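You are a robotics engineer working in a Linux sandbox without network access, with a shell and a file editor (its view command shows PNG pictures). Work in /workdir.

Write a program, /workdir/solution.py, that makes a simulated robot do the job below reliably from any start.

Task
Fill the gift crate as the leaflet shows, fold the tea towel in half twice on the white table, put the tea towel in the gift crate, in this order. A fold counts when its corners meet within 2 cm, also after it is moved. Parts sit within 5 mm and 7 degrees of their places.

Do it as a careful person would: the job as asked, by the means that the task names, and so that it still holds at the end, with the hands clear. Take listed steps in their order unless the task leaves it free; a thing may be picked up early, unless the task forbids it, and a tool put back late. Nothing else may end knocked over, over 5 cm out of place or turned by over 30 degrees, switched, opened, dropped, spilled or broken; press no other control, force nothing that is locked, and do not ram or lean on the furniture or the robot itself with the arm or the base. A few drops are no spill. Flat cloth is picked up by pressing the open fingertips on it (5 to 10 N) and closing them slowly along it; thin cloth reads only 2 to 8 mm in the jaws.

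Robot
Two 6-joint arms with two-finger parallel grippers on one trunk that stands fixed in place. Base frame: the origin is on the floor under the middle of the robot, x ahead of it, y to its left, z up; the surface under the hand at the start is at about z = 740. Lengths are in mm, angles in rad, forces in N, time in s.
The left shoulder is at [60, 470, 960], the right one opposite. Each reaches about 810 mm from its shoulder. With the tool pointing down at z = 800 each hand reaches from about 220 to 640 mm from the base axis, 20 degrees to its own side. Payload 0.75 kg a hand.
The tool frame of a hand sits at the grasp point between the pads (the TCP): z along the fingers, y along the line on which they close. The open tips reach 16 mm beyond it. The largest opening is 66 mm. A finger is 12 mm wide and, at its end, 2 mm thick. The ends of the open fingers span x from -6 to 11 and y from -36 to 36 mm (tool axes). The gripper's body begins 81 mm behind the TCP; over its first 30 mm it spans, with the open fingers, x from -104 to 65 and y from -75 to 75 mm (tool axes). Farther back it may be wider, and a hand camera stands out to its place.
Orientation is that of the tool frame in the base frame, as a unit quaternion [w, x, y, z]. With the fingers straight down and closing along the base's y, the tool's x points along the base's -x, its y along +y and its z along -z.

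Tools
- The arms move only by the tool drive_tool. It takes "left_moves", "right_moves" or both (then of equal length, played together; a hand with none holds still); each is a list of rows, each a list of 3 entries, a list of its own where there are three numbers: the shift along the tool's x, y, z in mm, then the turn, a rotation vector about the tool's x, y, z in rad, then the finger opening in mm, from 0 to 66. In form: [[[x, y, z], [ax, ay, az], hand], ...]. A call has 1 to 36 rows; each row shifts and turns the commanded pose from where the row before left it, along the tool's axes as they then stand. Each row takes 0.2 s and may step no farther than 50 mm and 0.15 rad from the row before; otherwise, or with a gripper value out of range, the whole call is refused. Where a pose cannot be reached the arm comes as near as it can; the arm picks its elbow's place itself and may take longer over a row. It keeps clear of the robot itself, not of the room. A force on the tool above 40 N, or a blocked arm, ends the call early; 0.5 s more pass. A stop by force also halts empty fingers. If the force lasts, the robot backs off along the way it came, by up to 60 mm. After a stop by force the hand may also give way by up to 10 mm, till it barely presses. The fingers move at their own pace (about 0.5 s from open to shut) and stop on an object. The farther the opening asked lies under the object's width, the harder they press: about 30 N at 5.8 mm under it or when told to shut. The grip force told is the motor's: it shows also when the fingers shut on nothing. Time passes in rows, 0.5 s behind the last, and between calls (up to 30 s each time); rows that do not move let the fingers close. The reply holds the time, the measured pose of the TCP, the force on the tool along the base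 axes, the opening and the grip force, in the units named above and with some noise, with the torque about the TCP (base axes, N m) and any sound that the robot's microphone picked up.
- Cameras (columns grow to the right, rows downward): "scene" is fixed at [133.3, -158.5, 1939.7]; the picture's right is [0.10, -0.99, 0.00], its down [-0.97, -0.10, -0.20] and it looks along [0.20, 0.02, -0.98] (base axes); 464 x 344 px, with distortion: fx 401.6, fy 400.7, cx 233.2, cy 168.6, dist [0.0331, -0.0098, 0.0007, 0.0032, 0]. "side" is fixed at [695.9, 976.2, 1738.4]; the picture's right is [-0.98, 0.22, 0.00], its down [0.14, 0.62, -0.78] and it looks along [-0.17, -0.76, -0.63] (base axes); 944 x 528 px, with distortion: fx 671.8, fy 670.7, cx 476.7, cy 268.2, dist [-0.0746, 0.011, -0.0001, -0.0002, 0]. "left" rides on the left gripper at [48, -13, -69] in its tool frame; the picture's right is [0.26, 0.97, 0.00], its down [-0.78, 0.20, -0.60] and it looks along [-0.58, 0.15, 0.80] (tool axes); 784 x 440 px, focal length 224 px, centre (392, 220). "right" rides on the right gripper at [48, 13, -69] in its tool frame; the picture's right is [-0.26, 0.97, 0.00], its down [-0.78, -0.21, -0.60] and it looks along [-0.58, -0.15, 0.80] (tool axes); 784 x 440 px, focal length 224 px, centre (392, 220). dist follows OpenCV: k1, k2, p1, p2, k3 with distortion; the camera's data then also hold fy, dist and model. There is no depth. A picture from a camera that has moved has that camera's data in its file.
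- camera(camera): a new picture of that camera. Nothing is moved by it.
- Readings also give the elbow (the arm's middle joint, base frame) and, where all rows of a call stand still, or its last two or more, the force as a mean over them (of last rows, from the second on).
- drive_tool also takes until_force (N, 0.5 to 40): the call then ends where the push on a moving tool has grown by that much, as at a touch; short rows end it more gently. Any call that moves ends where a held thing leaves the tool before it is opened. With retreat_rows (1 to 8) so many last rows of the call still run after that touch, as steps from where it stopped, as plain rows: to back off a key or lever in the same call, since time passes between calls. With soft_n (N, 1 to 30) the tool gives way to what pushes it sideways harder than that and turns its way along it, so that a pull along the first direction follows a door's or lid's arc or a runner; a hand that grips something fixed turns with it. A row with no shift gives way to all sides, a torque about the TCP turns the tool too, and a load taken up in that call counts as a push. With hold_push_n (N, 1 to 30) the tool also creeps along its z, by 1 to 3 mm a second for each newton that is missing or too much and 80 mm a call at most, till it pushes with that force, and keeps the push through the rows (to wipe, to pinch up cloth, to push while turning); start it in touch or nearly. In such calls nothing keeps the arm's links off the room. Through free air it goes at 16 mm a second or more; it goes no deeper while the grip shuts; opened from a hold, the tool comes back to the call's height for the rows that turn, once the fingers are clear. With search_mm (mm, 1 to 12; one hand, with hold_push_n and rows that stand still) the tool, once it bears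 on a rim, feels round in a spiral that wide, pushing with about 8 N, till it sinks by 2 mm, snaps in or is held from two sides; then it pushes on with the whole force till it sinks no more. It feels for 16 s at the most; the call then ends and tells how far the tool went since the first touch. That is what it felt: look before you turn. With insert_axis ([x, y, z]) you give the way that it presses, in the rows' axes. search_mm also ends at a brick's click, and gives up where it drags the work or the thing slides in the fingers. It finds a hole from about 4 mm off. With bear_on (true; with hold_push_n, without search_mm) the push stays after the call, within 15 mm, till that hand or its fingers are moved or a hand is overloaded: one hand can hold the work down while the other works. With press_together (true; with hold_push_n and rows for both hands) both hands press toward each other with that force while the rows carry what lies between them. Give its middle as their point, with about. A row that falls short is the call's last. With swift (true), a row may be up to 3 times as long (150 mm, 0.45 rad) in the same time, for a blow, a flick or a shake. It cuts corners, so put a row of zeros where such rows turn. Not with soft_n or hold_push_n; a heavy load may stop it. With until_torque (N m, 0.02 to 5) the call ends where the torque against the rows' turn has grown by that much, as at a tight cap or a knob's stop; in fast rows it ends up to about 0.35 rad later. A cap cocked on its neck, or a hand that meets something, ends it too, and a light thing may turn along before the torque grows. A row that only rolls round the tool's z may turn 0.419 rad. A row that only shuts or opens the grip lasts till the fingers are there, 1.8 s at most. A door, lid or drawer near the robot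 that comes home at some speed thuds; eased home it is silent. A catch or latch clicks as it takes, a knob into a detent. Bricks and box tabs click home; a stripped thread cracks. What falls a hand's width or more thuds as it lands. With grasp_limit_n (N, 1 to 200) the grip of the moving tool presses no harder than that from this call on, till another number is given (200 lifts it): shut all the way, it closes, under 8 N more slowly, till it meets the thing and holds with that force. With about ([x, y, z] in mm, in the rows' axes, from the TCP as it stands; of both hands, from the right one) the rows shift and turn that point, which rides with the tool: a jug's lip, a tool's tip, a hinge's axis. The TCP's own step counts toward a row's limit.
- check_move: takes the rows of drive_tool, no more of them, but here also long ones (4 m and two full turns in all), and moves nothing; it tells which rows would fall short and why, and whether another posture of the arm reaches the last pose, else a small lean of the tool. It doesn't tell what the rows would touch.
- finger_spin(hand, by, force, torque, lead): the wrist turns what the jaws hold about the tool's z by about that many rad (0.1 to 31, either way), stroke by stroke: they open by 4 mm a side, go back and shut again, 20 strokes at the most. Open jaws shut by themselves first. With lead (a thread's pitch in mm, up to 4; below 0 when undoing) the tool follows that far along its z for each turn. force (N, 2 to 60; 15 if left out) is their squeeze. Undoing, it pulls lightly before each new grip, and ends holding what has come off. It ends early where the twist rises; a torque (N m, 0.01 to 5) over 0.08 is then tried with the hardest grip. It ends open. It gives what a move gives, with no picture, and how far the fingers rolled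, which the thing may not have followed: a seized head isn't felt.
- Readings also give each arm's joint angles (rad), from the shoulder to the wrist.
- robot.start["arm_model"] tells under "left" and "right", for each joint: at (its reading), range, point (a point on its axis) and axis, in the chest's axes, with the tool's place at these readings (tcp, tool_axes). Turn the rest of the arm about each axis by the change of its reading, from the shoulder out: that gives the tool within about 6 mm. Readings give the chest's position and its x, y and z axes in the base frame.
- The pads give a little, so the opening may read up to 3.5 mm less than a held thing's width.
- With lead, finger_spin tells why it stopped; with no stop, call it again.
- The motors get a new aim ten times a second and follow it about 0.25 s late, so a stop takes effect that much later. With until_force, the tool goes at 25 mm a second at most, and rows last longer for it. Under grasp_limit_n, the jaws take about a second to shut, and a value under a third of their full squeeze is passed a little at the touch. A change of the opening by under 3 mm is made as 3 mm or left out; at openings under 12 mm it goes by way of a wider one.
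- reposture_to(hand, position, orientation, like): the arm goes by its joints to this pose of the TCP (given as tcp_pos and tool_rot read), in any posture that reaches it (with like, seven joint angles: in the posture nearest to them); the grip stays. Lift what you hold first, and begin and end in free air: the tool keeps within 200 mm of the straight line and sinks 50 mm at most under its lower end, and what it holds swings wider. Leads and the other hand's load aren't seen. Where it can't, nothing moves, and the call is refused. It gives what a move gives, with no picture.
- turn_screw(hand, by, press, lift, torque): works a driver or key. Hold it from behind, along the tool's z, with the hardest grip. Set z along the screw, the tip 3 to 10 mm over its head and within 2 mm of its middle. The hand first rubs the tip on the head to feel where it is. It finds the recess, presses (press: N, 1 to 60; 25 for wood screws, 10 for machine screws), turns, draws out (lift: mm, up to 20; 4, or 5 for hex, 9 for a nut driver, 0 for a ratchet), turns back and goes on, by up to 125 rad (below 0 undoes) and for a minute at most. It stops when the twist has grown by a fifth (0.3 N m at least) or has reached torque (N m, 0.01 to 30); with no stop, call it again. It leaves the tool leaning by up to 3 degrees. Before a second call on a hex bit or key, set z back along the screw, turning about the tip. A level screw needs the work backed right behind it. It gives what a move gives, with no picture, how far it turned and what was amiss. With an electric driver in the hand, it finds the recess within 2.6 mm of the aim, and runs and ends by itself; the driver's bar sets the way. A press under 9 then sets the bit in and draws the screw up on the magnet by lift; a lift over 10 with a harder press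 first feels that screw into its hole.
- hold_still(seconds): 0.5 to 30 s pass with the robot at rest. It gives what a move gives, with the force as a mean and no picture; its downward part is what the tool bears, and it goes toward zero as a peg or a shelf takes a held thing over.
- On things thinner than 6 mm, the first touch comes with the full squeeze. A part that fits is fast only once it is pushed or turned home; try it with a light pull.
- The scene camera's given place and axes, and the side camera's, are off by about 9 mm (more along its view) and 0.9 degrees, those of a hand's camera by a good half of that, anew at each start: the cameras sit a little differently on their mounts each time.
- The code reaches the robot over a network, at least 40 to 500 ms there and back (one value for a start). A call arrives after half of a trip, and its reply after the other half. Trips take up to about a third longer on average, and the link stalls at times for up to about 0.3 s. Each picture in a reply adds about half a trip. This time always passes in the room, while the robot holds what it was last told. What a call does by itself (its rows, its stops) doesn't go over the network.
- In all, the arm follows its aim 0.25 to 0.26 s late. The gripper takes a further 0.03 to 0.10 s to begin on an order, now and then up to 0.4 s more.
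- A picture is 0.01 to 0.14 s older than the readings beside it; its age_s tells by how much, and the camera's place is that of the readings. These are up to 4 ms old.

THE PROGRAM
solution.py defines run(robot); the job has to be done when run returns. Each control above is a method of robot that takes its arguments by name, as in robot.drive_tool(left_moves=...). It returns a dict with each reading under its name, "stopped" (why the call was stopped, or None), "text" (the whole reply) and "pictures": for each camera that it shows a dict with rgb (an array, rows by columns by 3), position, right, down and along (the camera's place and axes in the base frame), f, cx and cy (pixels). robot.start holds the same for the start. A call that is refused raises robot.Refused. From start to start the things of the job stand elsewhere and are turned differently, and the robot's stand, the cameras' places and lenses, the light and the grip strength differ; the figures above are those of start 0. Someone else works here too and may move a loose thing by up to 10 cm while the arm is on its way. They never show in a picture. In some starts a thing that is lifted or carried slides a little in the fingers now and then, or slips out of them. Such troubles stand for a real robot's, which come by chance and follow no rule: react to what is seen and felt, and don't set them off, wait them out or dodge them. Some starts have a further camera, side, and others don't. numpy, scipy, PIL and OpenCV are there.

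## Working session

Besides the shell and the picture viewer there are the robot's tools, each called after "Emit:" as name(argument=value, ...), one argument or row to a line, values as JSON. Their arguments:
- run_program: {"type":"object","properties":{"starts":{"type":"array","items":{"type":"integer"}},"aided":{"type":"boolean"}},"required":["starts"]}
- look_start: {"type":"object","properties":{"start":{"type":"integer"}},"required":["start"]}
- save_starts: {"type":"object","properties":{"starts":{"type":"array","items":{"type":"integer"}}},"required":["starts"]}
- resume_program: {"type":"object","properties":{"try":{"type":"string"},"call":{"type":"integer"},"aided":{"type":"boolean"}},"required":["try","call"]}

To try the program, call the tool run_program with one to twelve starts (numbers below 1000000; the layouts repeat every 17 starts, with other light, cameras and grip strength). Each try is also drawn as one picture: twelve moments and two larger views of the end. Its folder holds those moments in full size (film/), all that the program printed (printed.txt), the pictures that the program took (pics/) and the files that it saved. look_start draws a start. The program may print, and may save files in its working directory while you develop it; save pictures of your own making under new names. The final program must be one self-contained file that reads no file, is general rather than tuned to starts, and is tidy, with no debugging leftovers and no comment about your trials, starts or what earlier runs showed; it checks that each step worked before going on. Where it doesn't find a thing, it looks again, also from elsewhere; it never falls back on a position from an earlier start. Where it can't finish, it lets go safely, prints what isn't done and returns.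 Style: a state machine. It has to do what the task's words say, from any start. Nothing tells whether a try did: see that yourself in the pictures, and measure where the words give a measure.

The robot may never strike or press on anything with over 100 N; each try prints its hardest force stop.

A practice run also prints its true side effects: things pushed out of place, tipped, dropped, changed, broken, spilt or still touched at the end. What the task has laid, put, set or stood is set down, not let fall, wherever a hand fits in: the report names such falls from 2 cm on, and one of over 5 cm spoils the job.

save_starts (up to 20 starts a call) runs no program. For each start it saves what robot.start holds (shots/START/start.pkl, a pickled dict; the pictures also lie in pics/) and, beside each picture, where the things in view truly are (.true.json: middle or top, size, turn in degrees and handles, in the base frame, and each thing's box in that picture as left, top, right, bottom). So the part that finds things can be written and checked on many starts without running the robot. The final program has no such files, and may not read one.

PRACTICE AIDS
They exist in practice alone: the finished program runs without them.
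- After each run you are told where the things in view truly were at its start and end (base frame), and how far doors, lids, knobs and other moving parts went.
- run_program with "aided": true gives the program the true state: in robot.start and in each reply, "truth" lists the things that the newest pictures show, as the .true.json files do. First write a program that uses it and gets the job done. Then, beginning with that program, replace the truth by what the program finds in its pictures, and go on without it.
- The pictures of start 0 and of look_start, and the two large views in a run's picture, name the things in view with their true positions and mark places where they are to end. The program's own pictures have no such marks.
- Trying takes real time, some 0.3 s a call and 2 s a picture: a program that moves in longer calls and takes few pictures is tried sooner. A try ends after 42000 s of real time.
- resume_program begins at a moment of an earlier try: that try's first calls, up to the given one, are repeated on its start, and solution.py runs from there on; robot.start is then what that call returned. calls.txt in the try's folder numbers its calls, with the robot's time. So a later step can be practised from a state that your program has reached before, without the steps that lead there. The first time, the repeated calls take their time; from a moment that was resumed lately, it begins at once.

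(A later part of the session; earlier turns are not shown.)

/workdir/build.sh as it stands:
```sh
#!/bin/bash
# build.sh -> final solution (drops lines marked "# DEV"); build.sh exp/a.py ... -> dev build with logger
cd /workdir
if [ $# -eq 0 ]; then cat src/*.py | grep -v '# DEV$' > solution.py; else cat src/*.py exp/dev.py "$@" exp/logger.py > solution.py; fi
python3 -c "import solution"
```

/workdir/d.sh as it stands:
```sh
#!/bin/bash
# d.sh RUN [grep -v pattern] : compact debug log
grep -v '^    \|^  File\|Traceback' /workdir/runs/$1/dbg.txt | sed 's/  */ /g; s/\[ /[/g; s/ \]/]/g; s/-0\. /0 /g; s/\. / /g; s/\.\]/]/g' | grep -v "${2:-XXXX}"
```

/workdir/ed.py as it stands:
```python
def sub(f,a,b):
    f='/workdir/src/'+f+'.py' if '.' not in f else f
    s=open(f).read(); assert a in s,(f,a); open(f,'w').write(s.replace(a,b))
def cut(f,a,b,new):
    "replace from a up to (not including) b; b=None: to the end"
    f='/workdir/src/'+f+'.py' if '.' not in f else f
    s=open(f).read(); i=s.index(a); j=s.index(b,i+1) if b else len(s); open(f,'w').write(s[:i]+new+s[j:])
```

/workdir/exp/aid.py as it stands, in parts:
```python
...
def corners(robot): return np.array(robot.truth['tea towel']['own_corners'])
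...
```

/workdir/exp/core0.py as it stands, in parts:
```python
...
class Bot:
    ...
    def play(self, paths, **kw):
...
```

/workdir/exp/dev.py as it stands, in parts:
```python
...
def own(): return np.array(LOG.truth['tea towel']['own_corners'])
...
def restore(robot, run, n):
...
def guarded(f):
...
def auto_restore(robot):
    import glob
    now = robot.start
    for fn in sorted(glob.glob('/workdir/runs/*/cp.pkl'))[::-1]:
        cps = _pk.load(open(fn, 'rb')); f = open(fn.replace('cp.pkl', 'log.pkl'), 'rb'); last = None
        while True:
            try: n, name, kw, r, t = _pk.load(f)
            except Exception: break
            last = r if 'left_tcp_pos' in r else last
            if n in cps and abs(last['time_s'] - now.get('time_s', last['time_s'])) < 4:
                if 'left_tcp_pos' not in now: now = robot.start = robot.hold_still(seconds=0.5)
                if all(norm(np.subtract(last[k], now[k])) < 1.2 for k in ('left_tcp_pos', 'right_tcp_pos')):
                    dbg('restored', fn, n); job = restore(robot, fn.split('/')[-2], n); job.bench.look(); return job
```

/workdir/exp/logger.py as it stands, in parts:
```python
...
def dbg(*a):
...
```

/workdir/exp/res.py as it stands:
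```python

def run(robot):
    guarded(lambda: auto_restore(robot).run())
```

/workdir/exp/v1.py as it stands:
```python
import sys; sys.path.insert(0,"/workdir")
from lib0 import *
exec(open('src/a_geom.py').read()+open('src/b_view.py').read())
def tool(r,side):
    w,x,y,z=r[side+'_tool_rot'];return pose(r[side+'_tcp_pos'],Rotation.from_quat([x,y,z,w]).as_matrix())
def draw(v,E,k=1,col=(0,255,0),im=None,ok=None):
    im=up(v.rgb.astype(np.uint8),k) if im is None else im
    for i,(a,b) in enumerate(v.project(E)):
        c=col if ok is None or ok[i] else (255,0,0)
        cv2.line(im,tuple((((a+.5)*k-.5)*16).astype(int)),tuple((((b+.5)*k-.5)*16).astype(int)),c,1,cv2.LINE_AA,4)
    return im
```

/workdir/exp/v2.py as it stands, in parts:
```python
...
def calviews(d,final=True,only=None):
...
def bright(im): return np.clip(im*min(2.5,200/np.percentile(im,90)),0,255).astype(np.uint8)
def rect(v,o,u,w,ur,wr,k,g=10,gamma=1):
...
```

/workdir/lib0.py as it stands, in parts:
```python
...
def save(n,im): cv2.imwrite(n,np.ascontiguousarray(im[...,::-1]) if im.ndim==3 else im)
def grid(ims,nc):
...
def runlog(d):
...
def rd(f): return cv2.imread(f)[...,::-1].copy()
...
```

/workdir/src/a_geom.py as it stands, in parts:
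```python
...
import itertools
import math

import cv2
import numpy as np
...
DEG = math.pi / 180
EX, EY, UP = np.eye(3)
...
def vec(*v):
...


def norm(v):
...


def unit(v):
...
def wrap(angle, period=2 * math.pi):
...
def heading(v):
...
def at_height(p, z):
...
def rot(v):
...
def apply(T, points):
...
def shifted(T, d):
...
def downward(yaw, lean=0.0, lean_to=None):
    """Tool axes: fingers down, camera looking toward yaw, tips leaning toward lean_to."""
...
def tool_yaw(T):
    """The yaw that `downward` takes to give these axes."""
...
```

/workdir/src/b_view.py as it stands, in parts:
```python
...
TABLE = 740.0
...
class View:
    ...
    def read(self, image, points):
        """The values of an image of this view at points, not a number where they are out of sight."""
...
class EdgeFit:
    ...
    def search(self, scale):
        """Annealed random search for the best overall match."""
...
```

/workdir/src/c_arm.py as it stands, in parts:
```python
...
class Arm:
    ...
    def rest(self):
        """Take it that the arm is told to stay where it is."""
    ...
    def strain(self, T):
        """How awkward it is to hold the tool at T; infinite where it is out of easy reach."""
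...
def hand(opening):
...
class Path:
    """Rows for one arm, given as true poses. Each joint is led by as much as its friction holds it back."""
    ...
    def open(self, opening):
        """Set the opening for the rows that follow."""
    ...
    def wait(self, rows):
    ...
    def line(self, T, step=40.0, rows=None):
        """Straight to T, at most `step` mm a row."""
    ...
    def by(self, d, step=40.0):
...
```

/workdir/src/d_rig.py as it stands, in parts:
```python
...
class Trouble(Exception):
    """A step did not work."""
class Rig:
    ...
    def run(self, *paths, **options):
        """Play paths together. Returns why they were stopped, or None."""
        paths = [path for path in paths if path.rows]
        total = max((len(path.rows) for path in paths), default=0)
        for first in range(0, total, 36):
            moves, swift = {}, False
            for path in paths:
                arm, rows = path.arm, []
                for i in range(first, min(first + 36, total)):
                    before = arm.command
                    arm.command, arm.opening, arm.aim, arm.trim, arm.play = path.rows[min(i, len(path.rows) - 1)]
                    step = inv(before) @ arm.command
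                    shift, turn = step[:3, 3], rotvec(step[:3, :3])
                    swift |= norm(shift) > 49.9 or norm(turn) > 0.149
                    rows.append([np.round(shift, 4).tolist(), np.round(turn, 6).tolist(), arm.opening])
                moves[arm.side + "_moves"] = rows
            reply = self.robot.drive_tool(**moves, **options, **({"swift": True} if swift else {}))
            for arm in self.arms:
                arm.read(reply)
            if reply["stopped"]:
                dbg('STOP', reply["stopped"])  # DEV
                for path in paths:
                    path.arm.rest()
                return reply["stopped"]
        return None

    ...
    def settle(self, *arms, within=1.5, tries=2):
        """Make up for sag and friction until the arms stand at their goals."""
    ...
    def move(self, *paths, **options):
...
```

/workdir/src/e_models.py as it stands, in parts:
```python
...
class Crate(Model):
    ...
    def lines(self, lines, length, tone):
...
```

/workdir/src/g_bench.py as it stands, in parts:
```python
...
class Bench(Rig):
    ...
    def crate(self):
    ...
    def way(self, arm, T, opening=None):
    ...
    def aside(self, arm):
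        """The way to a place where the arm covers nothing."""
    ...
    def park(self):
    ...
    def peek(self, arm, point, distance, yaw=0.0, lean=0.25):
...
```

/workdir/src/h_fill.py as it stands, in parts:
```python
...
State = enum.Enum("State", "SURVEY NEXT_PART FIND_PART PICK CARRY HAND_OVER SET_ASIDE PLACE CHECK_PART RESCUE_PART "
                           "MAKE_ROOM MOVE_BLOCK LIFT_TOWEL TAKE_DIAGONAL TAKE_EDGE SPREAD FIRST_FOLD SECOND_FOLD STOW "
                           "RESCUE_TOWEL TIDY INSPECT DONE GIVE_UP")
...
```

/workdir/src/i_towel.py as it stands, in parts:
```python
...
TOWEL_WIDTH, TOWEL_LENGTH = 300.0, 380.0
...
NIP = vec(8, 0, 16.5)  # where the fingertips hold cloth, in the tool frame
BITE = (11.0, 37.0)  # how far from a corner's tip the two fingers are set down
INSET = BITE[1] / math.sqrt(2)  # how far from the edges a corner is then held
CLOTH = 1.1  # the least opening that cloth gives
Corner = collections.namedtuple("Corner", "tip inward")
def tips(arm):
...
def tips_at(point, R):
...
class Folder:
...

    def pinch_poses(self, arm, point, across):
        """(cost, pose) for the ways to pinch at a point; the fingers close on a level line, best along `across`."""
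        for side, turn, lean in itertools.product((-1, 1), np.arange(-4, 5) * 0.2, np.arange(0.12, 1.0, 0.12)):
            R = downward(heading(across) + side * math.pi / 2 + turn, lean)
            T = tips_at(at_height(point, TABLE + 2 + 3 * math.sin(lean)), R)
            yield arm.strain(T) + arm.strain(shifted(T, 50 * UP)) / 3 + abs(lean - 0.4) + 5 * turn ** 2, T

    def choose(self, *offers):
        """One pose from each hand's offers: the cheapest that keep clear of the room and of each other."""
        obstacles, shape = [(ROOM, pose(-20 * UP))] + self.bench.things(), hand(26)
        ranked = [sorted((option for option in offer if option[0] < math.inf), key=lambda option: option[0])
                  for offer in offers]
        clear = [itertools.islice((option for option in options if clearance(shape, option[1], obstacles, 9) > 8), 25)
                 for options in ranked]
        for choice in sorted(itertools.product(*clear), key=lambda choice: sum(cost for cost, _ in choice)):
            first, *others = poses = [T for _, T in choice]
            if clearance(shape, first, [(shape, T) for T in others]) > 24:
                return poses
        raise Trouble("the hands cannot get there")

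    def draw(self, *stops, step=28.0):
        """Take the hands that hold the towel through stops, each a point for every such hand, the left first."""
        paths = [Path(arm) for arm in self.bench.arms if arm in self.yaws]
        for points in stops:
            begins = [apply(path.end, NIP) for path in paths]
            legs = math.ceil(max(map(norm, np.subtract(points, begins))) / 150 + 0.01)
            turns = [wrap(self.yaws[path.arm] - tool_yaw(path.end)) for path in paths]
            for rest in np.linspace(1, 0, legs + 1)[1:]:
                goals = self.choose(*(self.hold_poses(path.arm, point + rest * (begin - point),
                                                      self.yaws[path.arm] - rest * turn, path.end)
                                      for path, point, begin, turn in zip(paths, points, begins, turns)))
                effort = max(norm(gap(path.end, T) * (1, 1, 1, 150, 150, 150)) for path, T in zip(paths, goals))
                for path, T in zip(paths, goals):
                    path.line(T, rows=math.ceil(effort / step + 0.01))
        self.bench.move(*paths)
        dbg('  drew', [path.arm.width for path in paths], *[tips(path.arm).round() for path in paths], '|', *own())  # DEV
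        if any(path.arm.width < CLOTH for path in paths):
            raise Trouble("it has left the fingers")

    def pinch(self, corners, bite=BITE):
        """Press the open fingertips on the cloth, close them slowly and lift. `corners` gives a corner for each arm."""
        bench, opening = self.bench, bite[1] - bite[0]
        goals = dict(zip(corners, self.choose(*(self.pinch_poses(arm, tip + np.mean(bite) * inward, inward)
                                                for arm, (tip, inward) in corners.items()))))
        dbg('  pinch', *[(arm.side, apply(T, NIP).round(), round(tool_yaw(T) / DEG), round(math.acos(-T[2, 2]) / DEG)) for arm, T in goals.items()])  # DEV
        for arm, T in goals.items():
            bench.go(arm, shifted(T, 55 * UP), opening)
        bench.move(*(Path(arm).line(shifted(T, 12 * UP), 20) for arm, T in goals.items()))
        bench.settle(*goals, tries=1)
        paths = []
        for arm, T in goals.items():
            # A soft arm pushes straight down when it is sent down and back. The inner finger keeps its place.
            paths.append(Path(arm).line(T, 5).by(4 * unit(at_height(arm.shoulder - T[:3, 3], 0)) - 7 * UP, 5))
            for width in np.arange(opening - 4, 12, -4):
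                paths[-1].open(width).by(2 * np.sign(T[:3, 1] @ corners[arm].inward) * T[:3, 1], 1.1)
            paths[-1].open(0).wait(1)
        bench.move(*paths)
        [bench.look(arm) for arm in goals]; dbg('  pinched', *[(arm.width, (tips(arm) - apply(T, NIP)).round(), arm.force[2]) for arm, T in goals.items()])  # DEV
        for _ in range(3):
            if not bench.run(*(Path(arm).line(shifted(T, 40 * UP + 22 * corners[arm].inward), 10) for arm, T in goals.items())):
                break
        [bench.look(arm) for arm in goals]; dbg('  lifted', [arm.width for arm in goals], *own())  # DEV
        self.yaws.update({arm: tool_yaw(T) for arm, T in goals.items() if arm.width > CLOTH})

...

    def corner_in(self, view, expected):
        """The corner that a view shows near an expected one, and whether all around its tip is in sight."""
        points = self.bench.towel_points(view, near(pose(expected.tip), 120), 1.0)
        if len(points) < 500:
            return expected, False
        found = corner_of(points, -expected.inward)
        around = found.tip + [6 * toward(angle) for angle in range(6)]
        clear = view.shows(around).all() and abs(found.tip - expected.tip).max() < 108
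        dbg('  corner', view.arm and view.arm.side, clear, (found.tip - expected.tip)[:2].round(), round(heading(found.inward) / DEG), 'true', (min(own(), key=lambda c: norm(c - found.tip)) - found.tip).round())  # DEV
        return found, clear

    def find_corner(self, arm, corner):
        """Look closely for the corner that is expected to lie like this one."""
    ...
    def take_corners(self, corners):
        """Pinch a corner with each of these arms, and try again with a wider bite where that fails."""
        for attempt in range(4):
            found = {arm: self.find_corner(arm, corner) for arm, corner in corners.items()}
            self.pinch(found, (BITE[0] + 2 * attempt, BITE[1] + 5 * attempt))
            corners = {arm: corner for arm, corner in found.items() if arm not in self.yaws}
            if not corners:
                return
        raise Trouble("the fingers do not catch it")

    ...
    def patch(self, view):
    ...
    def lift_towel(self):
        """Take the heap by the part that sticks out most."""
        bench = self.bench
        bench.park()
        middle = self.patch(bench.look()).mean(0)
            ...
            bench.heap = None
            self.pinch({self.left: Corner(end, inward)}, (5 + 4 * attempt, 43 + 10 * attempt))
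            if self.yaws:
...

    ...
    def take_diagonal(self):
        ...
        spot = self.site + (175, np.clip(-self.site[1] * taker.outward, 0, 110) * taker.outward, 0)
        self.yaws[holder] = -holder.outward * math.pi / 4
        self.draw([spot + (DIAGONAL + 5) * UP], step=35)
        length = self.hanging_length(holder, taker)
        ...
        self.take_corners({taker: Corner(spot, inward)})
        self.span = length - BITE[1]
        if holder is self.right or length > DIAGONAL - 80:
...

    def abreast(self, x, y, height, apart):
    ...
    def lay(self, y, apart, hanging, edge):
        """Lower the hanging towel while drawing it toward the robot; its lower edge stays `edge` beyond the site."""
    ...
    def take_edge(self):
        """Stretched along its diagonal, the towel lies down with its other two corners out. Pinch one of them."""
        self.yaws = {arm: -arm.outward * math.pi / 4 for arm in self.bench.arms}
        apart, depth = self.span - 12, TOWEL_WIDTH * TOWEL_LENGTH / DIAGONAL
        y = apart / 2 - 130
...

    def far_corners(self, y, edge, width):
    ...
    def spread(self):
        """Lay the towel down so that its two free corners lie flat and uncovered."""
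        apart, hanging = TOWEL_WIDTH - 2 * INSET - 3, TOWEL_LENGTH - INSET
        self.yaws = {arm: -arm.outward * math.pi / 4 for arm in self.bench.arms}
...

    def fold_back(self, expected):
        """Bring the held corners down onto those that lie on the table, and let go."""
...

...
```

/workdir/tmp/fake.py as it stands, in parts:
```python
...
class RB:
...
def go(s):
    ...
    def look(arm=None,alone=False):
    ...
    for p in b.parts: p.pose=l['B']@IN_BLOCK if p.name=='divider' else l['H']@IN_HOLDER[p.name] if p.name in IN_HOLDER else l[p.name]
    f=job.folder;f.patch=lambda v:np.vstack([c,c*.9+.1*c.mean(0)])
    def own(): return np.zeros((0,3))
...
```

View /workdir/tmp/a.png

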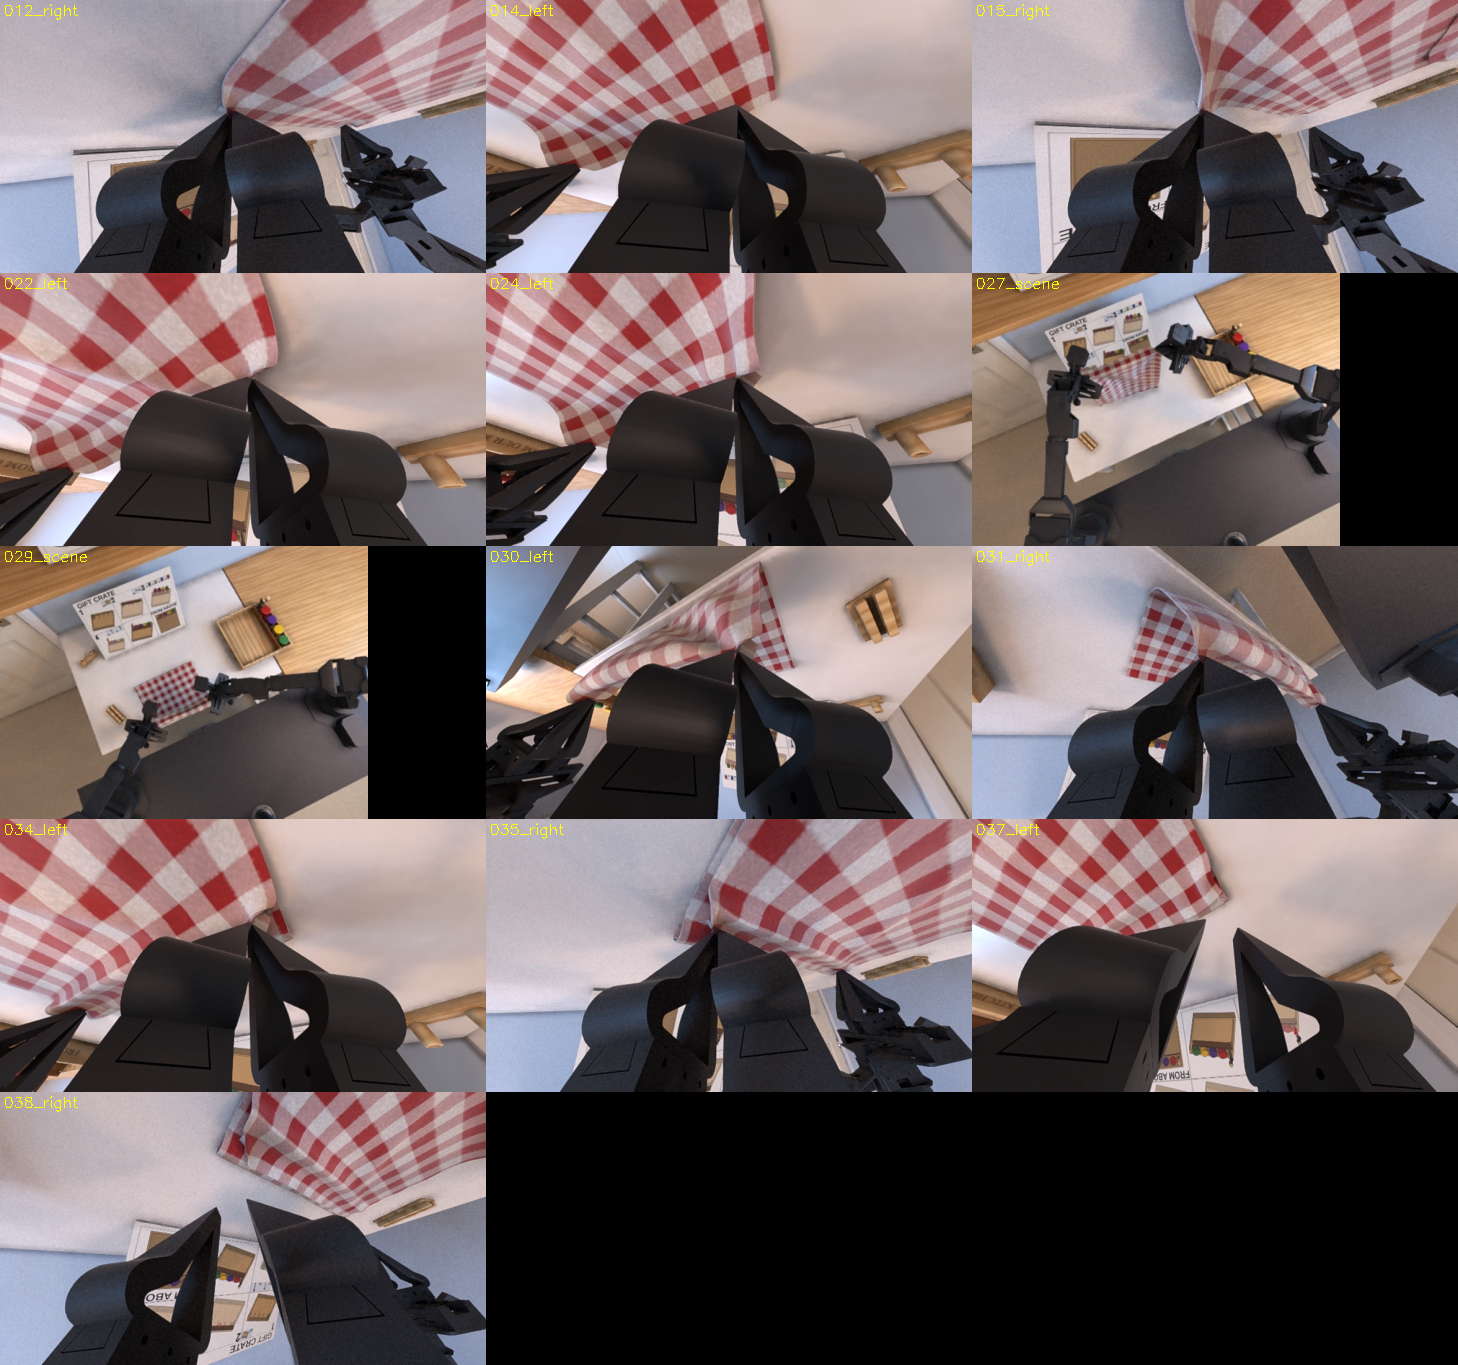

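```bash
cd /workdir
cat > exp/p2.py <<'EOF'

def trial(job, mode, a0, a1, side, shift, press, stepw=4):
    b, f = job.bench, job.folder
    OFF = vec(4, -2, 0); o = own() + OFF; cs = [at_height(c, TABLE) for c in o[2:]]
    along = unit(cs[0] - cs[1]); back = np.cross(UP, along)
    axes = [(back, -s * along) if mode == 'x' else (-s * along, back) for s in (1, -1)]
    pts = [c + (a0 + a1) / 2 * u + side * v for c, (u, v) in zip(cs, axes)]; opening = a1 - a0
    goals = dict(zip(b.arms, f.choose(*(f.pinch_poses(a, p, u) for a, p, (u, v) in zip(b.arms, pts, axes)))))
    b.move(*(b.way(a, shifted(T, 30 * UP), opening) for a, T in goals.items()))
    b.move(*(Path(a).line(shifted(T, 10 * UP), 20) for a, T in goals.items()))
    b.settle(*goals, tries=1); paths = []
    for (a, T), (u, v) in zip(goals.items(), axes):
        p = Path(a).line(T, 5).by(press * (0.55 * unit(at_height(a.shoulder - T[:3, 3], 0)) - UP), 5); paths.append(p)
        for w in np.arange(opening - stepw, 12, -stepw): p.open(w).by(shift * stepw / 2 * u - 0.1 * UP)
        p.open(0).wait(1)
    b.move(*paths)
    res = [[round(math.acos(-T[2, 2]) / DEG), round(math.asin(T[:3, 1] @ v) / DEG), a.width, (tips(a) - p)[:2].round()] for (a, T), p, (u, v) in zip(goals.items(), pts, axes)]
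    for _ in range(3):
        if not b.run(*(Path(a).line(shifted(T, 50 * back + 90 * UP + 5 * (u + v)), 16) for (a, T), (u, v) in zip(goals.items(), axes))): break
    b.look(b.left)
    for r, a, c in zip(res, b.arms, own()[2:] + OFF): r += ['up', a.width, (c - tips(a)).round()]
    ends = [tips_at(c + 18 * (u + v) + 10 * UP, T[:3, :3]) for c, (u, v), T in zip(cs, axes, goals.values())]
    for _ in range(3):
        if not b.run(*(Path(a).line(shifted(T, 12 * UP), 16).line(T, 8) for a, T in zip(b.arms, ends))): break
    at = [tips(a) for a in b.arms]
    b.move(*(Path(a).open(24).wait(1).by(20 * UP, 8).by(35 * UP, 25) for a in b.arms))
    b.look(b.left)
    dbg('T', mode, a0, a1, side, shift, press, stepw)
    for r, c, c0 in zip(res, own()[2:] + OFF, at): dbg('  R', *r, 'rel', ((c - c0) @ np.array([-back, along]).T).round(), c[2])

def run(robot):
    def go():
        job = auto_restore(robot); pp = job.folder.pinch_poses
        job.folder.pinch_poses = lambda a, p, u: [(c + 10 * (1 - abs(T[:3, 1] @ u)), T) for c, T in pp(a, p, u)]
        for v in [('x', 7, 37, 18, 1, 7), ('y', 7, 37, 18, 1, 7), ('x', 7, 37, 18, 0, 7), ('y', 7, 37, 18, 0, 7), ('x', 11, 41, 14, 1, 7), ('y', 11, 41, 14, 1, 7),
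                  ('x', 3, 33, 22, 1, 7), ('y', 3, 33, 22, 1, 7), ('x', -8, 26, 16, 1, 7), ('y', -8, 26, 16, 1, 7), ('x', 7, 55, 18, 1, 7, 6), ('y', 7, 55, 18, 1, 7, 6),
                  ('x', 7, 37, 18, 1, 11), ('x', 7, 37, 18, 1, 4), ('x', 7, 37, 10, 1, 7), ('x', 7, 37, 18, 0, 7, 30)]:
            try: trial(job, *v)
            except Trouble as t: dbg('TROUBLE', v, t)
    guarded(go)
EOF
./build.sh exp/p2.py
```

```text
(no output)
```

Emit:
resume_program(
  try="011_start20",
  call=315,
  aided=true,
)

```text
start 20: the program ran to its end; ended at 520 s after 64 calls; force stops 0; side effects: none; picture: runs/015_start20/film.png
truly, at the start (base frame, mm): gift crate middle [482.0, -356.0, 760.0], turned -179.0 degrees; crate divider middle [405.0, 380.0, 767.0], turned -158.0 degrees; rhubarb sauce jar middle [506.0, -117.0, 768.0], turned 51.0 degrees; chia jam jar middle [358.0, -37.0, 768.0], turned -5.0 degrees; maple syrup jar middle [689.0, -253.0, 768.0], turned -65.0 degrees; chutney jar middle [554.0, 69.0, 768.0], turned 144.0 degrees; jam spoon middle [693.0, 426.0, 804.0], turned -64.0 degrees; syrup dipper middle [717.0, 376.0, 800.0], turned -64.0 degrees; tea towel middle [418.0, 170.0, 759.0], its own corners [[531.0, 177.0, 741.0], [452.0, 222.0, 741.0], [290.0, 106.0, 741.0], [380.0, 194.0, 776.0]], 19% lying open; white table top [580.0, 50.0, 740.0], turned 90.0 degrees; gift crate top [482.0, -325.0, 746.0], turned 1.0 degrees; slotted block middle [405.0, 380.0, 749.0], turned -68.0 degrees
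truly, at the end (base frame, mm): gift crate middle [485.0, -358.0, 760.0], turned -179.0 degrees; crate divider middle [487.0, -426.0, 767.0], turned 1.0 degrees; rhubarb sauce jar middle [555.0, -456.0, 774.0], turned 97.0 degrees; chia jam jar middle [501.0, -458.0, 774.0], turned -108.0 degrees; maple syrup jar middle [444.0, -460.0, 774.0], turned -20.0 degrees; chutney jar middle [389.0, -455.0, 774.0], turned 173.0 degrees; jam spoon middle [595.0, -443.0, 798.0], turned -178.0 degrees; syrup dipper middle [594.0, -473.0, 795.0], turned -143.0 degrees; tea towel middle [482.0, 124.0, 744.0], its own corners [[431.0, -21.0, 743.0], [486.0, 261.0, 743.0], [603.0, 273.0, 741.0], [632.0, 8.0, 741.0]], 59% lying open; white table top [580.0, 50.0, 740.0], turned 90.0 degrees; gift crate top [484.0, -328.0, 746.0], turned 1.0 degrees; spoon holder middle [706.0, 403.0, 760.0], turned -65.0 degrees; gift crate leaflet middle [768.0, 121.0, 873.0], turned -90.0 degrees; slotted block middle [405.0, 380.0, 749.0], turned -68.0 degrees
began 18:08:21
ended 18:17:27 real 546 cpu 4 sim 519.4
```

```bash
cd /workdir && ./d.sh 015_start20 'rec \| off \|route' | cut -d' ' -f3- | cut -c1-110
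```

```text
restored /workdir/runs/011_start20/cp.pkl 315
T x 7 37 18 1 7 4
R 21 0 3.5 [-6 -4] up 2.0 [2 16 10] rel [30 15] 753.0
R 48 23 2.0 [-10 2] up 2.0 [13 -14 -13] rel [33 -19] 741.0
T y 7 37 18 1 7 4
R 21 0 1.8 [2 -8] up 1.8 [5 23 -2] rel [19 32] 753.0
R 48 23 2.8 [-1 8] up 2.5 [12 -7 -15] rel [31 -23] 741.0
T x 7 37 18 0 7 4
R 21 0 3.8 [1 -1] up 1.8 [9 22 -13] rel [29 21] 745.0
R 48 34 2.2 [1 -0] up 2.2 [9 -9 -16] rel [26 -22] 741.0
T y 7 37 18 0 7 4
R 21 0 4.5 [1 -7] up 2.0 [23 4 -1] rel [29 20] 743.0
R 55 23 3.8 [3 -2] up 2.0 [8 -7 -17] rel [23 -21] 741.0
T x 11 41 14 1 7 4
R 21 0 2.0 [-9 -1] up 2.0 [12 18 -11] rel [39 20] 743.0
R 48 34 2.5 [-4 -1] up 2.5 [10 -10 -11] rel [26 -18] 741.0
TROUBLE ('y', 11, 41, 14, 1, 7) the hands cannot get there
TROUBLE ('x', 3, 33, 22, 1, 7) the hands cannot get there
T y 3 33 22 1 7 4
R 21 0 2.2 [3 -7] up 2.2 [17 2 -3] rel [20 16] 744.0
R 48 46 2.0 [5 3] up 2.0 [13 -6 -8] rel [26 -17] 741.0
TROUBLE ('x', -8, 26, 16, 1, 7) the hands cannot get there
TROUBLE ('y', -8, 26, 16, 1, 7) the hands cannot get there
T x 7 55 18 1 7 6
R 28 0 2.5 [-14 -2] up 2.5 [4 24 8] rel [9 23] 741.0
R 55 34 2.5 [-16 0] up 2.5 [9 -2 -12] rel [37 -12] 741.0
TROUBLE ('y', 7, 55, 18, 1, 7, 6) the hands cannot get there
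TROUBLE ('x', 7, 37, 18, 1, 11) the hands cannot get there
TROUBLE ('x', 7, 37, 18, 1, 4) the hands cannot get there
TROUBLE ('x', 7, 37, 10, 1, 7) the hands cannot get there
TROUBLE ('x', 7, 37, 18, 0, 7, 30) the hands cannot get there
```

```bash
cd /workdir && cat > tmp/e.py <<'EOF'
import sys; sys.path.insert(0,'/workdir')
from ed import *
f='i_towel'
cut(f,'BITE = ','CLOTH =','''PINCH, INSET = 30.0, 21.0  # the opening for a pinch, and how far from both edges of a corner it is made
''')
cut(f,'    def pinch_poses','    def choose','''    def pinch_poses(self, arm, point, lines):
        """(cost, pose) for the ways to pinch at a point; the fingers close on a level line, best one of these."""
        for line, side, turn, lean in itertools.product(lines, (-1, 1), np.arange(-3, 4) * 0.2, np.arange(0.12, 1, 0.12)):
            R = downward(line + side * math.pi / 2 + turn, lean)
            T = tips_at(at_height(point, TABLE + 2 + 3 * math.sin(lean)), R)
            yield arm.strain(T) + arm.strain(shifted(T, 50 * UP)) / 3 + abs(lean - 0.4) + 8 * turn ** 2, T

''')
sub(f,'hand(26)','hand(PINCH)')
cut(f,'    def pinch(','    def corner_in','''    def pinch(self, jobs, opening=PINCH):
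        """Press the open fingertips on the cloth, close them slowly and lift. `jobs` gives each arm a point and lines."""
        bench = self.bench
        goals = dict(zip(jobs, self.choose(*(self.pinch_poses(arm, *job) for arm, job in jobs.items()))))
        dbg('  pinch', *[(arm.side, apply(T, NIP).round(), round(tool_yaw(T) / DEG), round(math.acos(-T[2, 2]) / DEG)) for arm, T in goals.items()])  # DEV
        for arm, T in goals.items():
            bench.go(arm, shifted(T, 55 * UP), opening)
        bench.move(*(Path(arm).line(shifted(T, 12 * UP), 20) for arm, T in goals.items()))
        bench.settle(*goals, tries=1)
        # A soft arm pushes straight down when it is sent down and back.
        paths = [Path(arm).line(T, 5).by(4 * unit(at_height(arm.shoulder - T[:3, 3], 0)) - 7 * UP, 5)
                 for arm, T in goals.items()]
        for path, width in itertools.product(paths, [*np.linspace(opening, 14, 5)[1:], 0]):
            path.open(width).by(-0.1 * UP)
        bench.move(*paths)
        dbg('  pinched', *[(arm.width, (tips(arm) - apply(T, NIP)).round(), arm.force[2]) for arm, T in goals.items()])  # DEV
        for _ in range(3):
            if not bench.run(*(Path(arm).line(shifted(T, 30 * UP), 10) for arm, T in goals.items())):
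                break
        [bench.look(arm) for arm in goals]; dbg('  lifted', [arm.width for arm in goals], *own())  # DEV
        self.yaws.update({arm: tool_yaw(T) for arm, T in goals.items() if arm.width > CLOTH})

    def pinch_corners(self, corners, extra=0.0):
        self.pinch({arm: (tip + (INSET + extra / 2) * math.sqrt(2) * inward, heading(inward) + vec(-45, 45) * DEG)
                    for arm, (tip, inward) in corners.items()}, PINCH + extra)

    def release(self, *arms):
        self.bench.move(*(Path(arm).open(24).wait(1).by(20 * UP, 8).by(45 * UP, 25) for arm in arms))
        for arm in arms:
            del self.yaws[arm]

    def face_inward(self):
        """From now on, turn the hands so that their cameras look past the edges of the towel."""
        self.yaws = {arm: -0.85 * arm.outward for arm in self.yaws}

''')
sub(f,'self.pinch(found, (BITE[0] + 2 * attempt, BITE[1] + 5 * attempt))','self.pinch_corners(found, 4 * attempt)')
sub(f,'self.pinch({self.left: Corner(end, inward)}, (5 + 4 * attempt, 43 + 10 * attempt))','self.pinch({self.left: (end + (26 + 8 * attempt) * inward, [0, 1, 2])}, 40 + 8 * attempt)')
sub(f,'length - BITE[1]','length - INSET * math.sqrt(2)')
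sub(f,'        self.yaws[holder] = -holder.outward * math.pi / 4\n','        self.face_inward()\n')
sub(f,'        self.yaws = {arm: -arm.outward * math.pi / 4 for arm in self.bench.arms}\n','        self.face_inward()\n')
cut(f,'    def fold_back',None,'''    def fold(self, y, width, length):
        """Lay half of the hanging towel down, bring the held corners onto those that lie, and let go."""
        bench, yaws, edge = self.bench, self.yaws, length / 2 + 22
        self.face_inward()
        self.lay(y, width - 2 * INSET - 3, length - 5, edge)
        expected = self.far_corners(y, edge, width)
        seen = [self.corner_in(bench.look(arm), corner) for arm, corner in zip(bench.arms, expected)]
        bench.look()  # DEV
        left, right = (corner.tip for corner, _ in seen)
        along = unit(left - right)
        back = np.cross(UP, along)
        ends = np.array([(left + right) / 2 + side * (width / 2 - INSET - 1) * along + (INSET + 2) * back for side in (1, -1)])
        begins = np.array([tips(arm) for arm in bench.arms])
        reach = norm((ends - begins).mean(0)[:2])
        self.yaws = yaws
        self.draw(0.8 * begins + 0.2 * ends + 0.2 * reach * UP, 0.4 * begins + 0.6 * ends + 0.2 * reach * UP,
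                  ends + 28 * UP, ends + 12 * UP, step=16)
        bench.settle(*bench.arms, within=2.0, tries=1)
        [bench.look(arm) for arm in bench.arms]; dbg('before release', *own(), *ends)  # DEV
        self.release(*bench.arms)
        [bench.look(arm) for arm in bench.arms]; dbg('folded', *own())  # DEV
        self.corners = [Corner(tip, unit(back - side * along)) for tip, side in ((left, 1), (right, -1))]

    def first_fold(self):
        self.take_corners(dict(zip(self.bench.arms, self.far_corners(0, 240, TOWEL_WIDTH))))
        self.draw(self.abreast(150, 0, 200, TOWEL_WIDTH - 2 * INSET - 3))
        self.fold(0, TOWEL_WIDTH, TOWEL_LENGTH)
        return State.SECOND_FOLD

    def second_fold(self):
        """Lift the folded towel by one end, give it a quarter turn in the air, and fold it again."""
        bench = self.bench
        bench.park(); bench.look()  # DEV
        turn = 1 if self.site[1] > 0 else -1
        far, opposite = self.corners[::-turn]
        close = Corner(far.tip + unit(far.inward + opposite.inward) * TOWEL_LENGTH / 2, -opposite.inward)
        seeker = self.right if turn > 0 else self.left
        ends = [self.find_corner(seeker, corner) for corner in (far, close)]
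        bench.move(bench.aside(seeker))
        self.pinch_corners(dict(zip(bench.arms, ends[::turn])), 6)
        points = [at_height(tips(arm), TABLE) for arm in bench.arms]
        self.draw([point + (0, turn * 90, TOWEL_WIDTH + 25) for point in points])
        middle, half = (tips(self.left) + tips(self.right)) / 2, (points[0] - points[1]) / 2
        for k in (1, 2, 3):
            self.yaws = {arm: yaw + turn * math.pi / 6 for arm, yaw in self.yaws.items()}
            self.draw([middle + side * rot(turn * k * math.pi / 6 * UP) @ half for side in (1, -1)])
        self.fold(float(np.clip(-30 - self.site[1], -55, 55)), TOWEL_LENGTH / 2 - 6, TOWEL_WIDTH)
        return State.STOW

    def stow(self):
        """Take the folded towel by its spine, and draw it over the rim into the crate."""
        bench, arm = self.bench, self.right
        bench.park(); bench.look()  # DEV
        back = unit(self.corners[0].inward + self.corners[1].inward)
        middle = (self.corners[0].tip + self.corners[1].tip) / 2 + TOWEL_WIDTH / 4 * back
        points = self.patch(bench.peek(arm, middle + 30 * EX, 280, lean=0.1))
        middle = points.mean(0)
        spine = middle + ((points - middle) @ back).max() * back
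        dbg(LOG.truth['tea towel'], spine)  # DEV
        self.pinch({arm: (spine - 22 * back, [heading(back)])}, 56)
        self.draw([middle + 150 * UP], [middle + 230 * UP])
        self.yaws[arm] = 0.3 + wrap(heading(bench.crate[:3, 0]) - 0.3, math.pi)
        bench.look(arm); bench.peek(self.left, middle + 140 * UP, 350, lean=1.0)  # DEV
        self.draw([apply(bench.crate, (0, -150, 230))])
        self.draw(*([apply(bench.crate, (0, y, z))] for y, z in ((-150, 170), (-90, 140), (-20, 75), (22, 32))), step=16)
        bench.look(arm)  # DEV
        self.release(arm)
        bench.peek(arm, apply(bench.crate, (0, -30, 0)), 260); bench.park(); bench.look(); dbg(LOG.truth['tea towel'])  # DEV
        return State.DONE
''')
sub(f,'apart, hanging = TOWEL_WIDTH - 2 * INSET - 3, TOWEL_LENGTH - INSET','apart, hanging = TOWEL_WIDTH - 2 * INSET - 3, TOWEL_LENGTH - 5')
sub('tmp/fake.py','f.patch=lambda v:np.vstack([c,c*.9+.1*c.mean(0)])','f.patch=lambda v:np.vstack([c,c*.9+.1*c.mean(0)]) if job.state.name!="STOW" else np.array([k.tip-d*EX for k in f.corners for d in (0,150)])')
EOF
python3 tmp/e.py; python3 tmp/fake.py -t | grep -v site; ./build.sh exp/res.py
```

```text
0 DONE sim 184 cpu 9
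1 DONE sim 183 cpu 9
2 DONE sim 184 cpu 10
3 DONE sim 185 cpu 9
4 DONE sim 182 cpu 8
   block to [586. 376. 740.]
5 DONE sim 202 cpu 8
6 DONE sim 183 cpu 7
7 DONE sim 185 cpu 9
8 DONE sim 181 cpu 9
9 DONE sim 182 cpu 9
10 DONE sim 182 cpu 7
11 DONE sim 182 cpu 7
12 DONE sim 181 cpu 6
13 DONE sim 182 cpu 7
14 DONE sim 184 cpu 9
   block to [586. 268. 740.]
15 DONE sim 207 cpu 9
   block to [418. 328. 740.]
16 DONE sim 198 cpu 8
```

Emit:
resume_program(
  try="011_start30",
  call=268,
  aided=true,
)

```text
start 30: the program ran to its end; ended at 371 s after 14 calls; force stops 0; side effects: tea towel is still touched; picture: runs/016_start30/film.png
truly, at the start (base frame, mm): gift crate middle [393.0, -295.0, 760.0], turned -89.0 degrees; crate divider middle [424.0, 367.0, 767.0], turned -159.0 degrees; rhubarb sauce jar middle [538.0, -62.0, 768.0], turned 179.0 degrees; chia jam jar middle [479.0, 17.0, 768.0], turned 3.0 degrees; maple syrup jar middle [713.0, -369.0, 768.0], turned 68.0 degrees; chutney jar middle [739.0, -213.0, 768.0], turned 16.0 degrees; jam spoon middle [600.0, 311.0, 804.0], turned -106.0 degrees; syrup dipper middle [585.0, 257.0, 800.0], turned -106.0 degrees; tea towel middle [423.0, 82.0, 760.0], its own corners [[538.0, 86.0, 741.0], [462.0, 132.0, 741.0], [279.0, 41.0, 741.0], [401.0, 100.0, 778.0]], 19% lying open; white table top [530.0, 0.0, 740.0], turned 90.0 degrees; gift crate top [363.0, -295.0, 746.0], turned 91.0 degrees
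truly, at the end (base frame, mm): gift crate middle [394.0, -294.0, 760.0], turned -89.0 degrees; crate divider middle [462.0, -293.0, 767.0], turned -89.0 degrees; rhubarb sauce jar middle [489.0, -225.0, 774.0], turned 134.0 degrees; chia jam jar middle [495.0, -281.0, 774.0], turned 92.0 degrees; maple syrup jar middle [495.0, -336.0, 774.0], turned -157.0 degrees; chutney jar middle [497.0, -387.0, 774.0], turned 121.0 degrees; jam spoon middle [479.0, -184.0, 798.0], turned -90.0 degrees; syrup dipper middle [506.0, -184.0, 795.0], turned 30.0 degrees; tea towel middle [423.0, 79.0, 758.0], its own corners [[538.0, 86.0, 741.0], [462.0, 132.0, 741.0], [282.0, 36.0, 741.0], [396.0, 97.0, 770.0]], 19% lying open; white table top [530.0, 0.0, 740.0], turned 90.0 degrees; gift crate top [364.0, -294.0, 746.0], turned 91.0 degrees; slotted block middle [424.0, 367.0, 749.0], turned -69.0 degrees; spoon holder middle [593.0, 284.0, 760.0], turned -107.0 degrees; gift crate leaflet middle [739.0, 75.0, 873.0], turned -90.0 degrees
began 18:23:13
ended 18:24:19 real 66 cpu 2 sim 370.3
```

```bash
cd /workdir && sed -i 's/| grep -v "/| sed '"'"'s\/np.float64\/\/g; s\/array\/\/g; s\/\\.,\/\/g'"'"' | grep -v "/' d.sh; ./d.sh 016_start30 'rec \| off \|route' | cut -c1-190
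```

```text
[0 353s] restored /workdir/runs/011_start30/cp.pkl 266
[1 353s] == CHECK_PART
[2 353s] crate right 9 0.83 [0.1 1.2 0.1 -0.2 0 -0.1]
[3 353s] crate left 41 0.67 [0.3 0.3 -0.2 0 -0.1 0.1]
[3 353s] verify dipper left 24 0.77 [7.3 -2.5 -0.7 0 -3.3 0] true [0 -1.6 0.5 -61 3]
[3 353s] verify dipper right 14 0.8 [5.3 -3.4 0.3 0.4 -3.3 -0.1] true [0 -1.6 0.5 -61 3]
[3 353s] == NEXT_PART
[3 353s] == MAKE_ROOM
[3 353s] site [244 70 740] 74.09 111.0
[3 353s] == LIFT_TOWEL
[7 362s] end [274 61 742] [538 86 741] [462 132 741] [279 40 741] [402 100 777]
[7 362s] pinch ('left', ([300 63 742]), -33, 7)
[11 370s] STOP stopped in row 9 (left hand): the held thing left the tool; the commanded pose is now the measured one
[11 370s] TROUBLE LIFT_TOWEL stopped in row 9 (left hand): the held thing left the tool; the commanded pose is now the measured one
```

```bash
cd /workdir && python3 - <<'EOF'
exec(open('exp/v2.py').read())
for n,name,kw,r,t in runlog('016_start30'):
    if 9<=n<=11: print(n,r['time_s'],[(np.round(m[0],1).tolist(),m[2]) for m in kw['left_moves']][-7:], r.get('left_tcp_pos'),r.get('left_force'),r.get('left_width'),r.get('left_grasp_force'))
ims=[]
for r,n in (('016_start30',7),('011_start19',298),('011_start20',272),('011_start25',284)):
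    v=calviews(r,only=[n])[n];c=np.array(v.truth['tea towel']['own_corners'][2]);c[2]=742
    ims.append(rect(v,c,-EY,EX,(-170,50),(-30,300),1.55,g=50))
a=grid(ims,4);b=bright(rd('runs/016_start30/im/012_left.png'))[:300]
save('tmp/a.png',np.vstack([a,np.pad(b,((0,0),(0,a.shape[1]-784),(0,0)))]))
EOF
```

```text
9 365.1 [([1.9, -0.5, 14.2], 40.0), ([1.9, -0.5, 14.2], 40.0), ([1.9, -0.5, 14.2], 40.0)] [304.7, 60.2, 767.4] [1.1, -1.3, 1.4] 39.8 0.0
10 366.2 [([-10.3, -3.0, -16.4], 40.0)] [304.7, 59.7, 769.0] [-0.5, 1.3, -2.5] 39.8 0.1
11 370.3 [([6.4, 2.0, 5.2], 40.0), ([2.4, 0.5, 3.2], 40.0), ([-0.0, -0.0, 0.1], 33.5), ([-0.0, -0.0, 0.1], 27.0), ([-0.0, -0.0, 0.1], 20.5), ([-0.0, -0.0, 0.1], 14.0), ([-0.0, -0.0, 0.1], 0.0)] [308.7, 57.5, 759.9] [-0.2, 1.3, 1.0] 14.6 0.0
```

View /workdir/tmp/a.png

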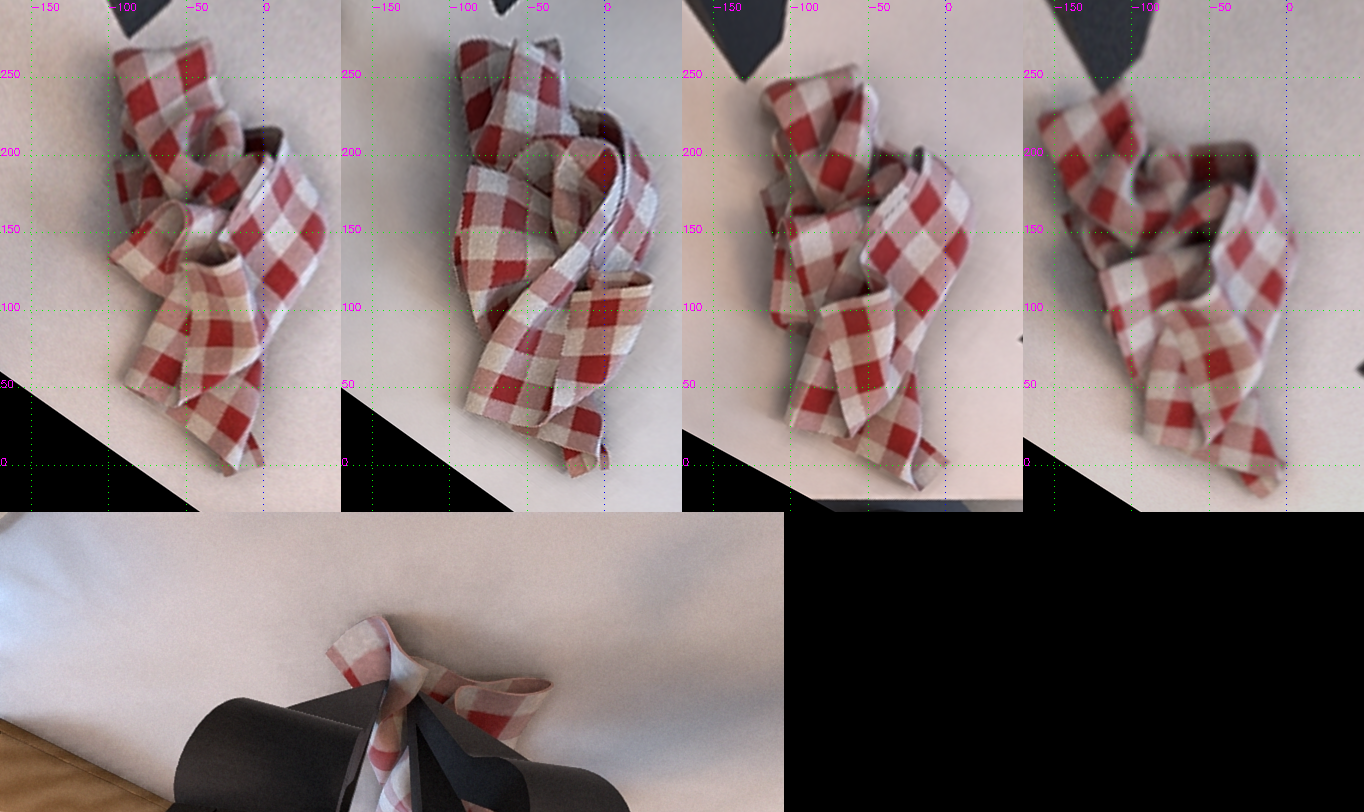

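```bash
cd /workdir && cat > tmp/e.py <<'EOF'
import sys; sys.path.insert(0,'/workdir')
from ed import *
f='i_towel'
sub('a_geom','import math\n','import math\nimport re\n')
sub('d_rig','''                for path in paths:
                    path.arm.rest()
''','''                row = re.search(r"row (\\d+)", reply["stopped"])
                for path in paths:
                    path.arm.rest()
                    path.rows = path.rows[first + (int(row[1]) - 1 if row else 36):] or path.rows[-1:]
''')
sub('d_rig','Returns why they were stopped, or None.','Returns None, or why they were stopped; the paths then keep the rows that are left.')
sub(f,'    def draw(','''    def play(self, *paths):
        """Cloth that shifts in the fingers may stop a call, so go on for as long as they still feel it."""
        for _ in range(8):
            stopped = self.bench.run(*paths)
            if any(arm.width < CLOTH for arm in self.yaws):
                raise Trouble("it has left the fingers")
            if not stopped:
                return
            if "left the tool" not in stopped:
                break
        raise Trouble(stopped)

    def draw(''')
sub(f,'''        if any(path.arm.width < CLOTH for path in paths):
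            raise Trouble("it has left the fingers")
''','')
sub(f,'self.bench.move(*paths)','self.play(*paths)')
sub(f,'bench.move(*paths)','self.play(*paths)')
cut(f,'        for _ in range(3):\n            if not bench.run','        [bench.look(arm) for arm in goals]','        self.play(*(Path(arm).line(shifted(T, 30 * UP), 10) for arm, T in goals.items()))\n')
cut(f,'        self.bench.move(*(Path(arm).open(24)','    def face_inward','''        for arm in arms:
            del self.yaws[arm]
        self.play(*(Path(arm).open(24).wait(1).by(20 * UP, 8).by(45 * UP, 25) for arm in arms))

''')
sub('exp/dev.py',"dbg('restored', fn, n); job = restore(robot, fn.split('/')[-2], n); job.bench.look(); return job","hit = n\n        if hit is not None: dbg('restored', fn, hit); job = restore(robot, fn.split('/')[-2], hit); job.bench.look(); return job")
sub('exp/dev.py',"'rb'); last = None","'rb'); last = hit = None")
EOF
python3 tmp/e.py;  ./build.sh exp/res.py
```

```text
(no output)
```

Emit:
resume_program(
  try="011_start30",
  call=268,
  aided=true,
)

```text
start 30: the program ran to its end; ended at 478 s after 63 calls; force stops 0; side effects: tea towel is still touched; picture: runs/017_start30/film.png
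truly, at the start (base frame, mm): gift crate middle [393.0, -295.0, 760.0], turned -89.0 degrees; crate divider middle [424.0, 367.0, 767.0], turned -159.0 degrees; rhubarb sauce jar middle [538.0, -62.0, 768.0], turned 179.0 degrees; chia jam jar middle [479.0, 17.0, 768.0], turned 3.0 degrees; maple syrup jar middle [713.0, -369.0, 768.0], turned 68.0 degrees; chutney jar middle [739.0, -213.0, 768.0], turned 16.0 degrees; jam spoon middle [600.0, 311.0, 804.0], turned -106.0 degrees; syrup dipper middle [585.0, 257.0, 800.0], turned -106.0 degrees; tea towel middle [423.0, 82.0, 760.0], its own corners [[538.0, 86.0, 741.0], [462.0, 132.0, 741.0], [279.0, 41.0, 741.0], [401.0, 100.0, 778.0]], 19% lying open; white table top [530.0, 0.0, 740.0], turned 90.0 degrees; gift crate top [363.0, -295.0, 746.0], turned 91.0 degrees
truly, at the end (base frame, mm): gift crate middle [394.0, -294.0, 760.0], turned -89.0 degrees; crate divider middle [462.0, -293.0, 767.0], turned -89.0 degrees; rhubarb sauce jar middle [489.0, -225.0, 774.0], turned 134.0 degrees; chia jam jar middle [495.0, -281.0, 774.0], turned 92.0 degrees; maple syrup jar middle [495.0, -336.0, 774.0], turned -157.0 degrees; chutney jar middle [497.0, -387.0, 774.0], turned 121.0 degrees; jam spoon middle [479.0, -184.0, 798.0], turned -90.0 degrees; syrup dipper middle [506.0, -184.0, 795.0], turned 30.0 degrees; tea towel middle [205.0, -48.0, 542.0], its own corners [[245.0, -33.0, 766.0], [252.0, -91.0, 528.0], [230.0, -38.0, 307.0], [246.0, -5.0, 403.0]], 8% lying open; white table top [530.0, 0.0, 740.0], turned 90.0 degrees; gift crate top [364.0, -294.0, 746.0], turned 91.0 degrees; spoon holder middle [593.0, 284.0, 760.0], turned -107.0 degrees; slotted block middle [424.0, 367.0, 749.0], turned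 -69.0 degrees; gift crate leaflet middle [739.0, 75.0, 873.0], turned -90.0 degrees
truly, parts that move: light switch rocker turns from -7 (shut) to 7 (open) degrees: 7 at the start, 7 to 7 on the way, 7 at the end
began 18:29:38
ended 18:43:44 real 846 cpu 5 sim 476.3
```

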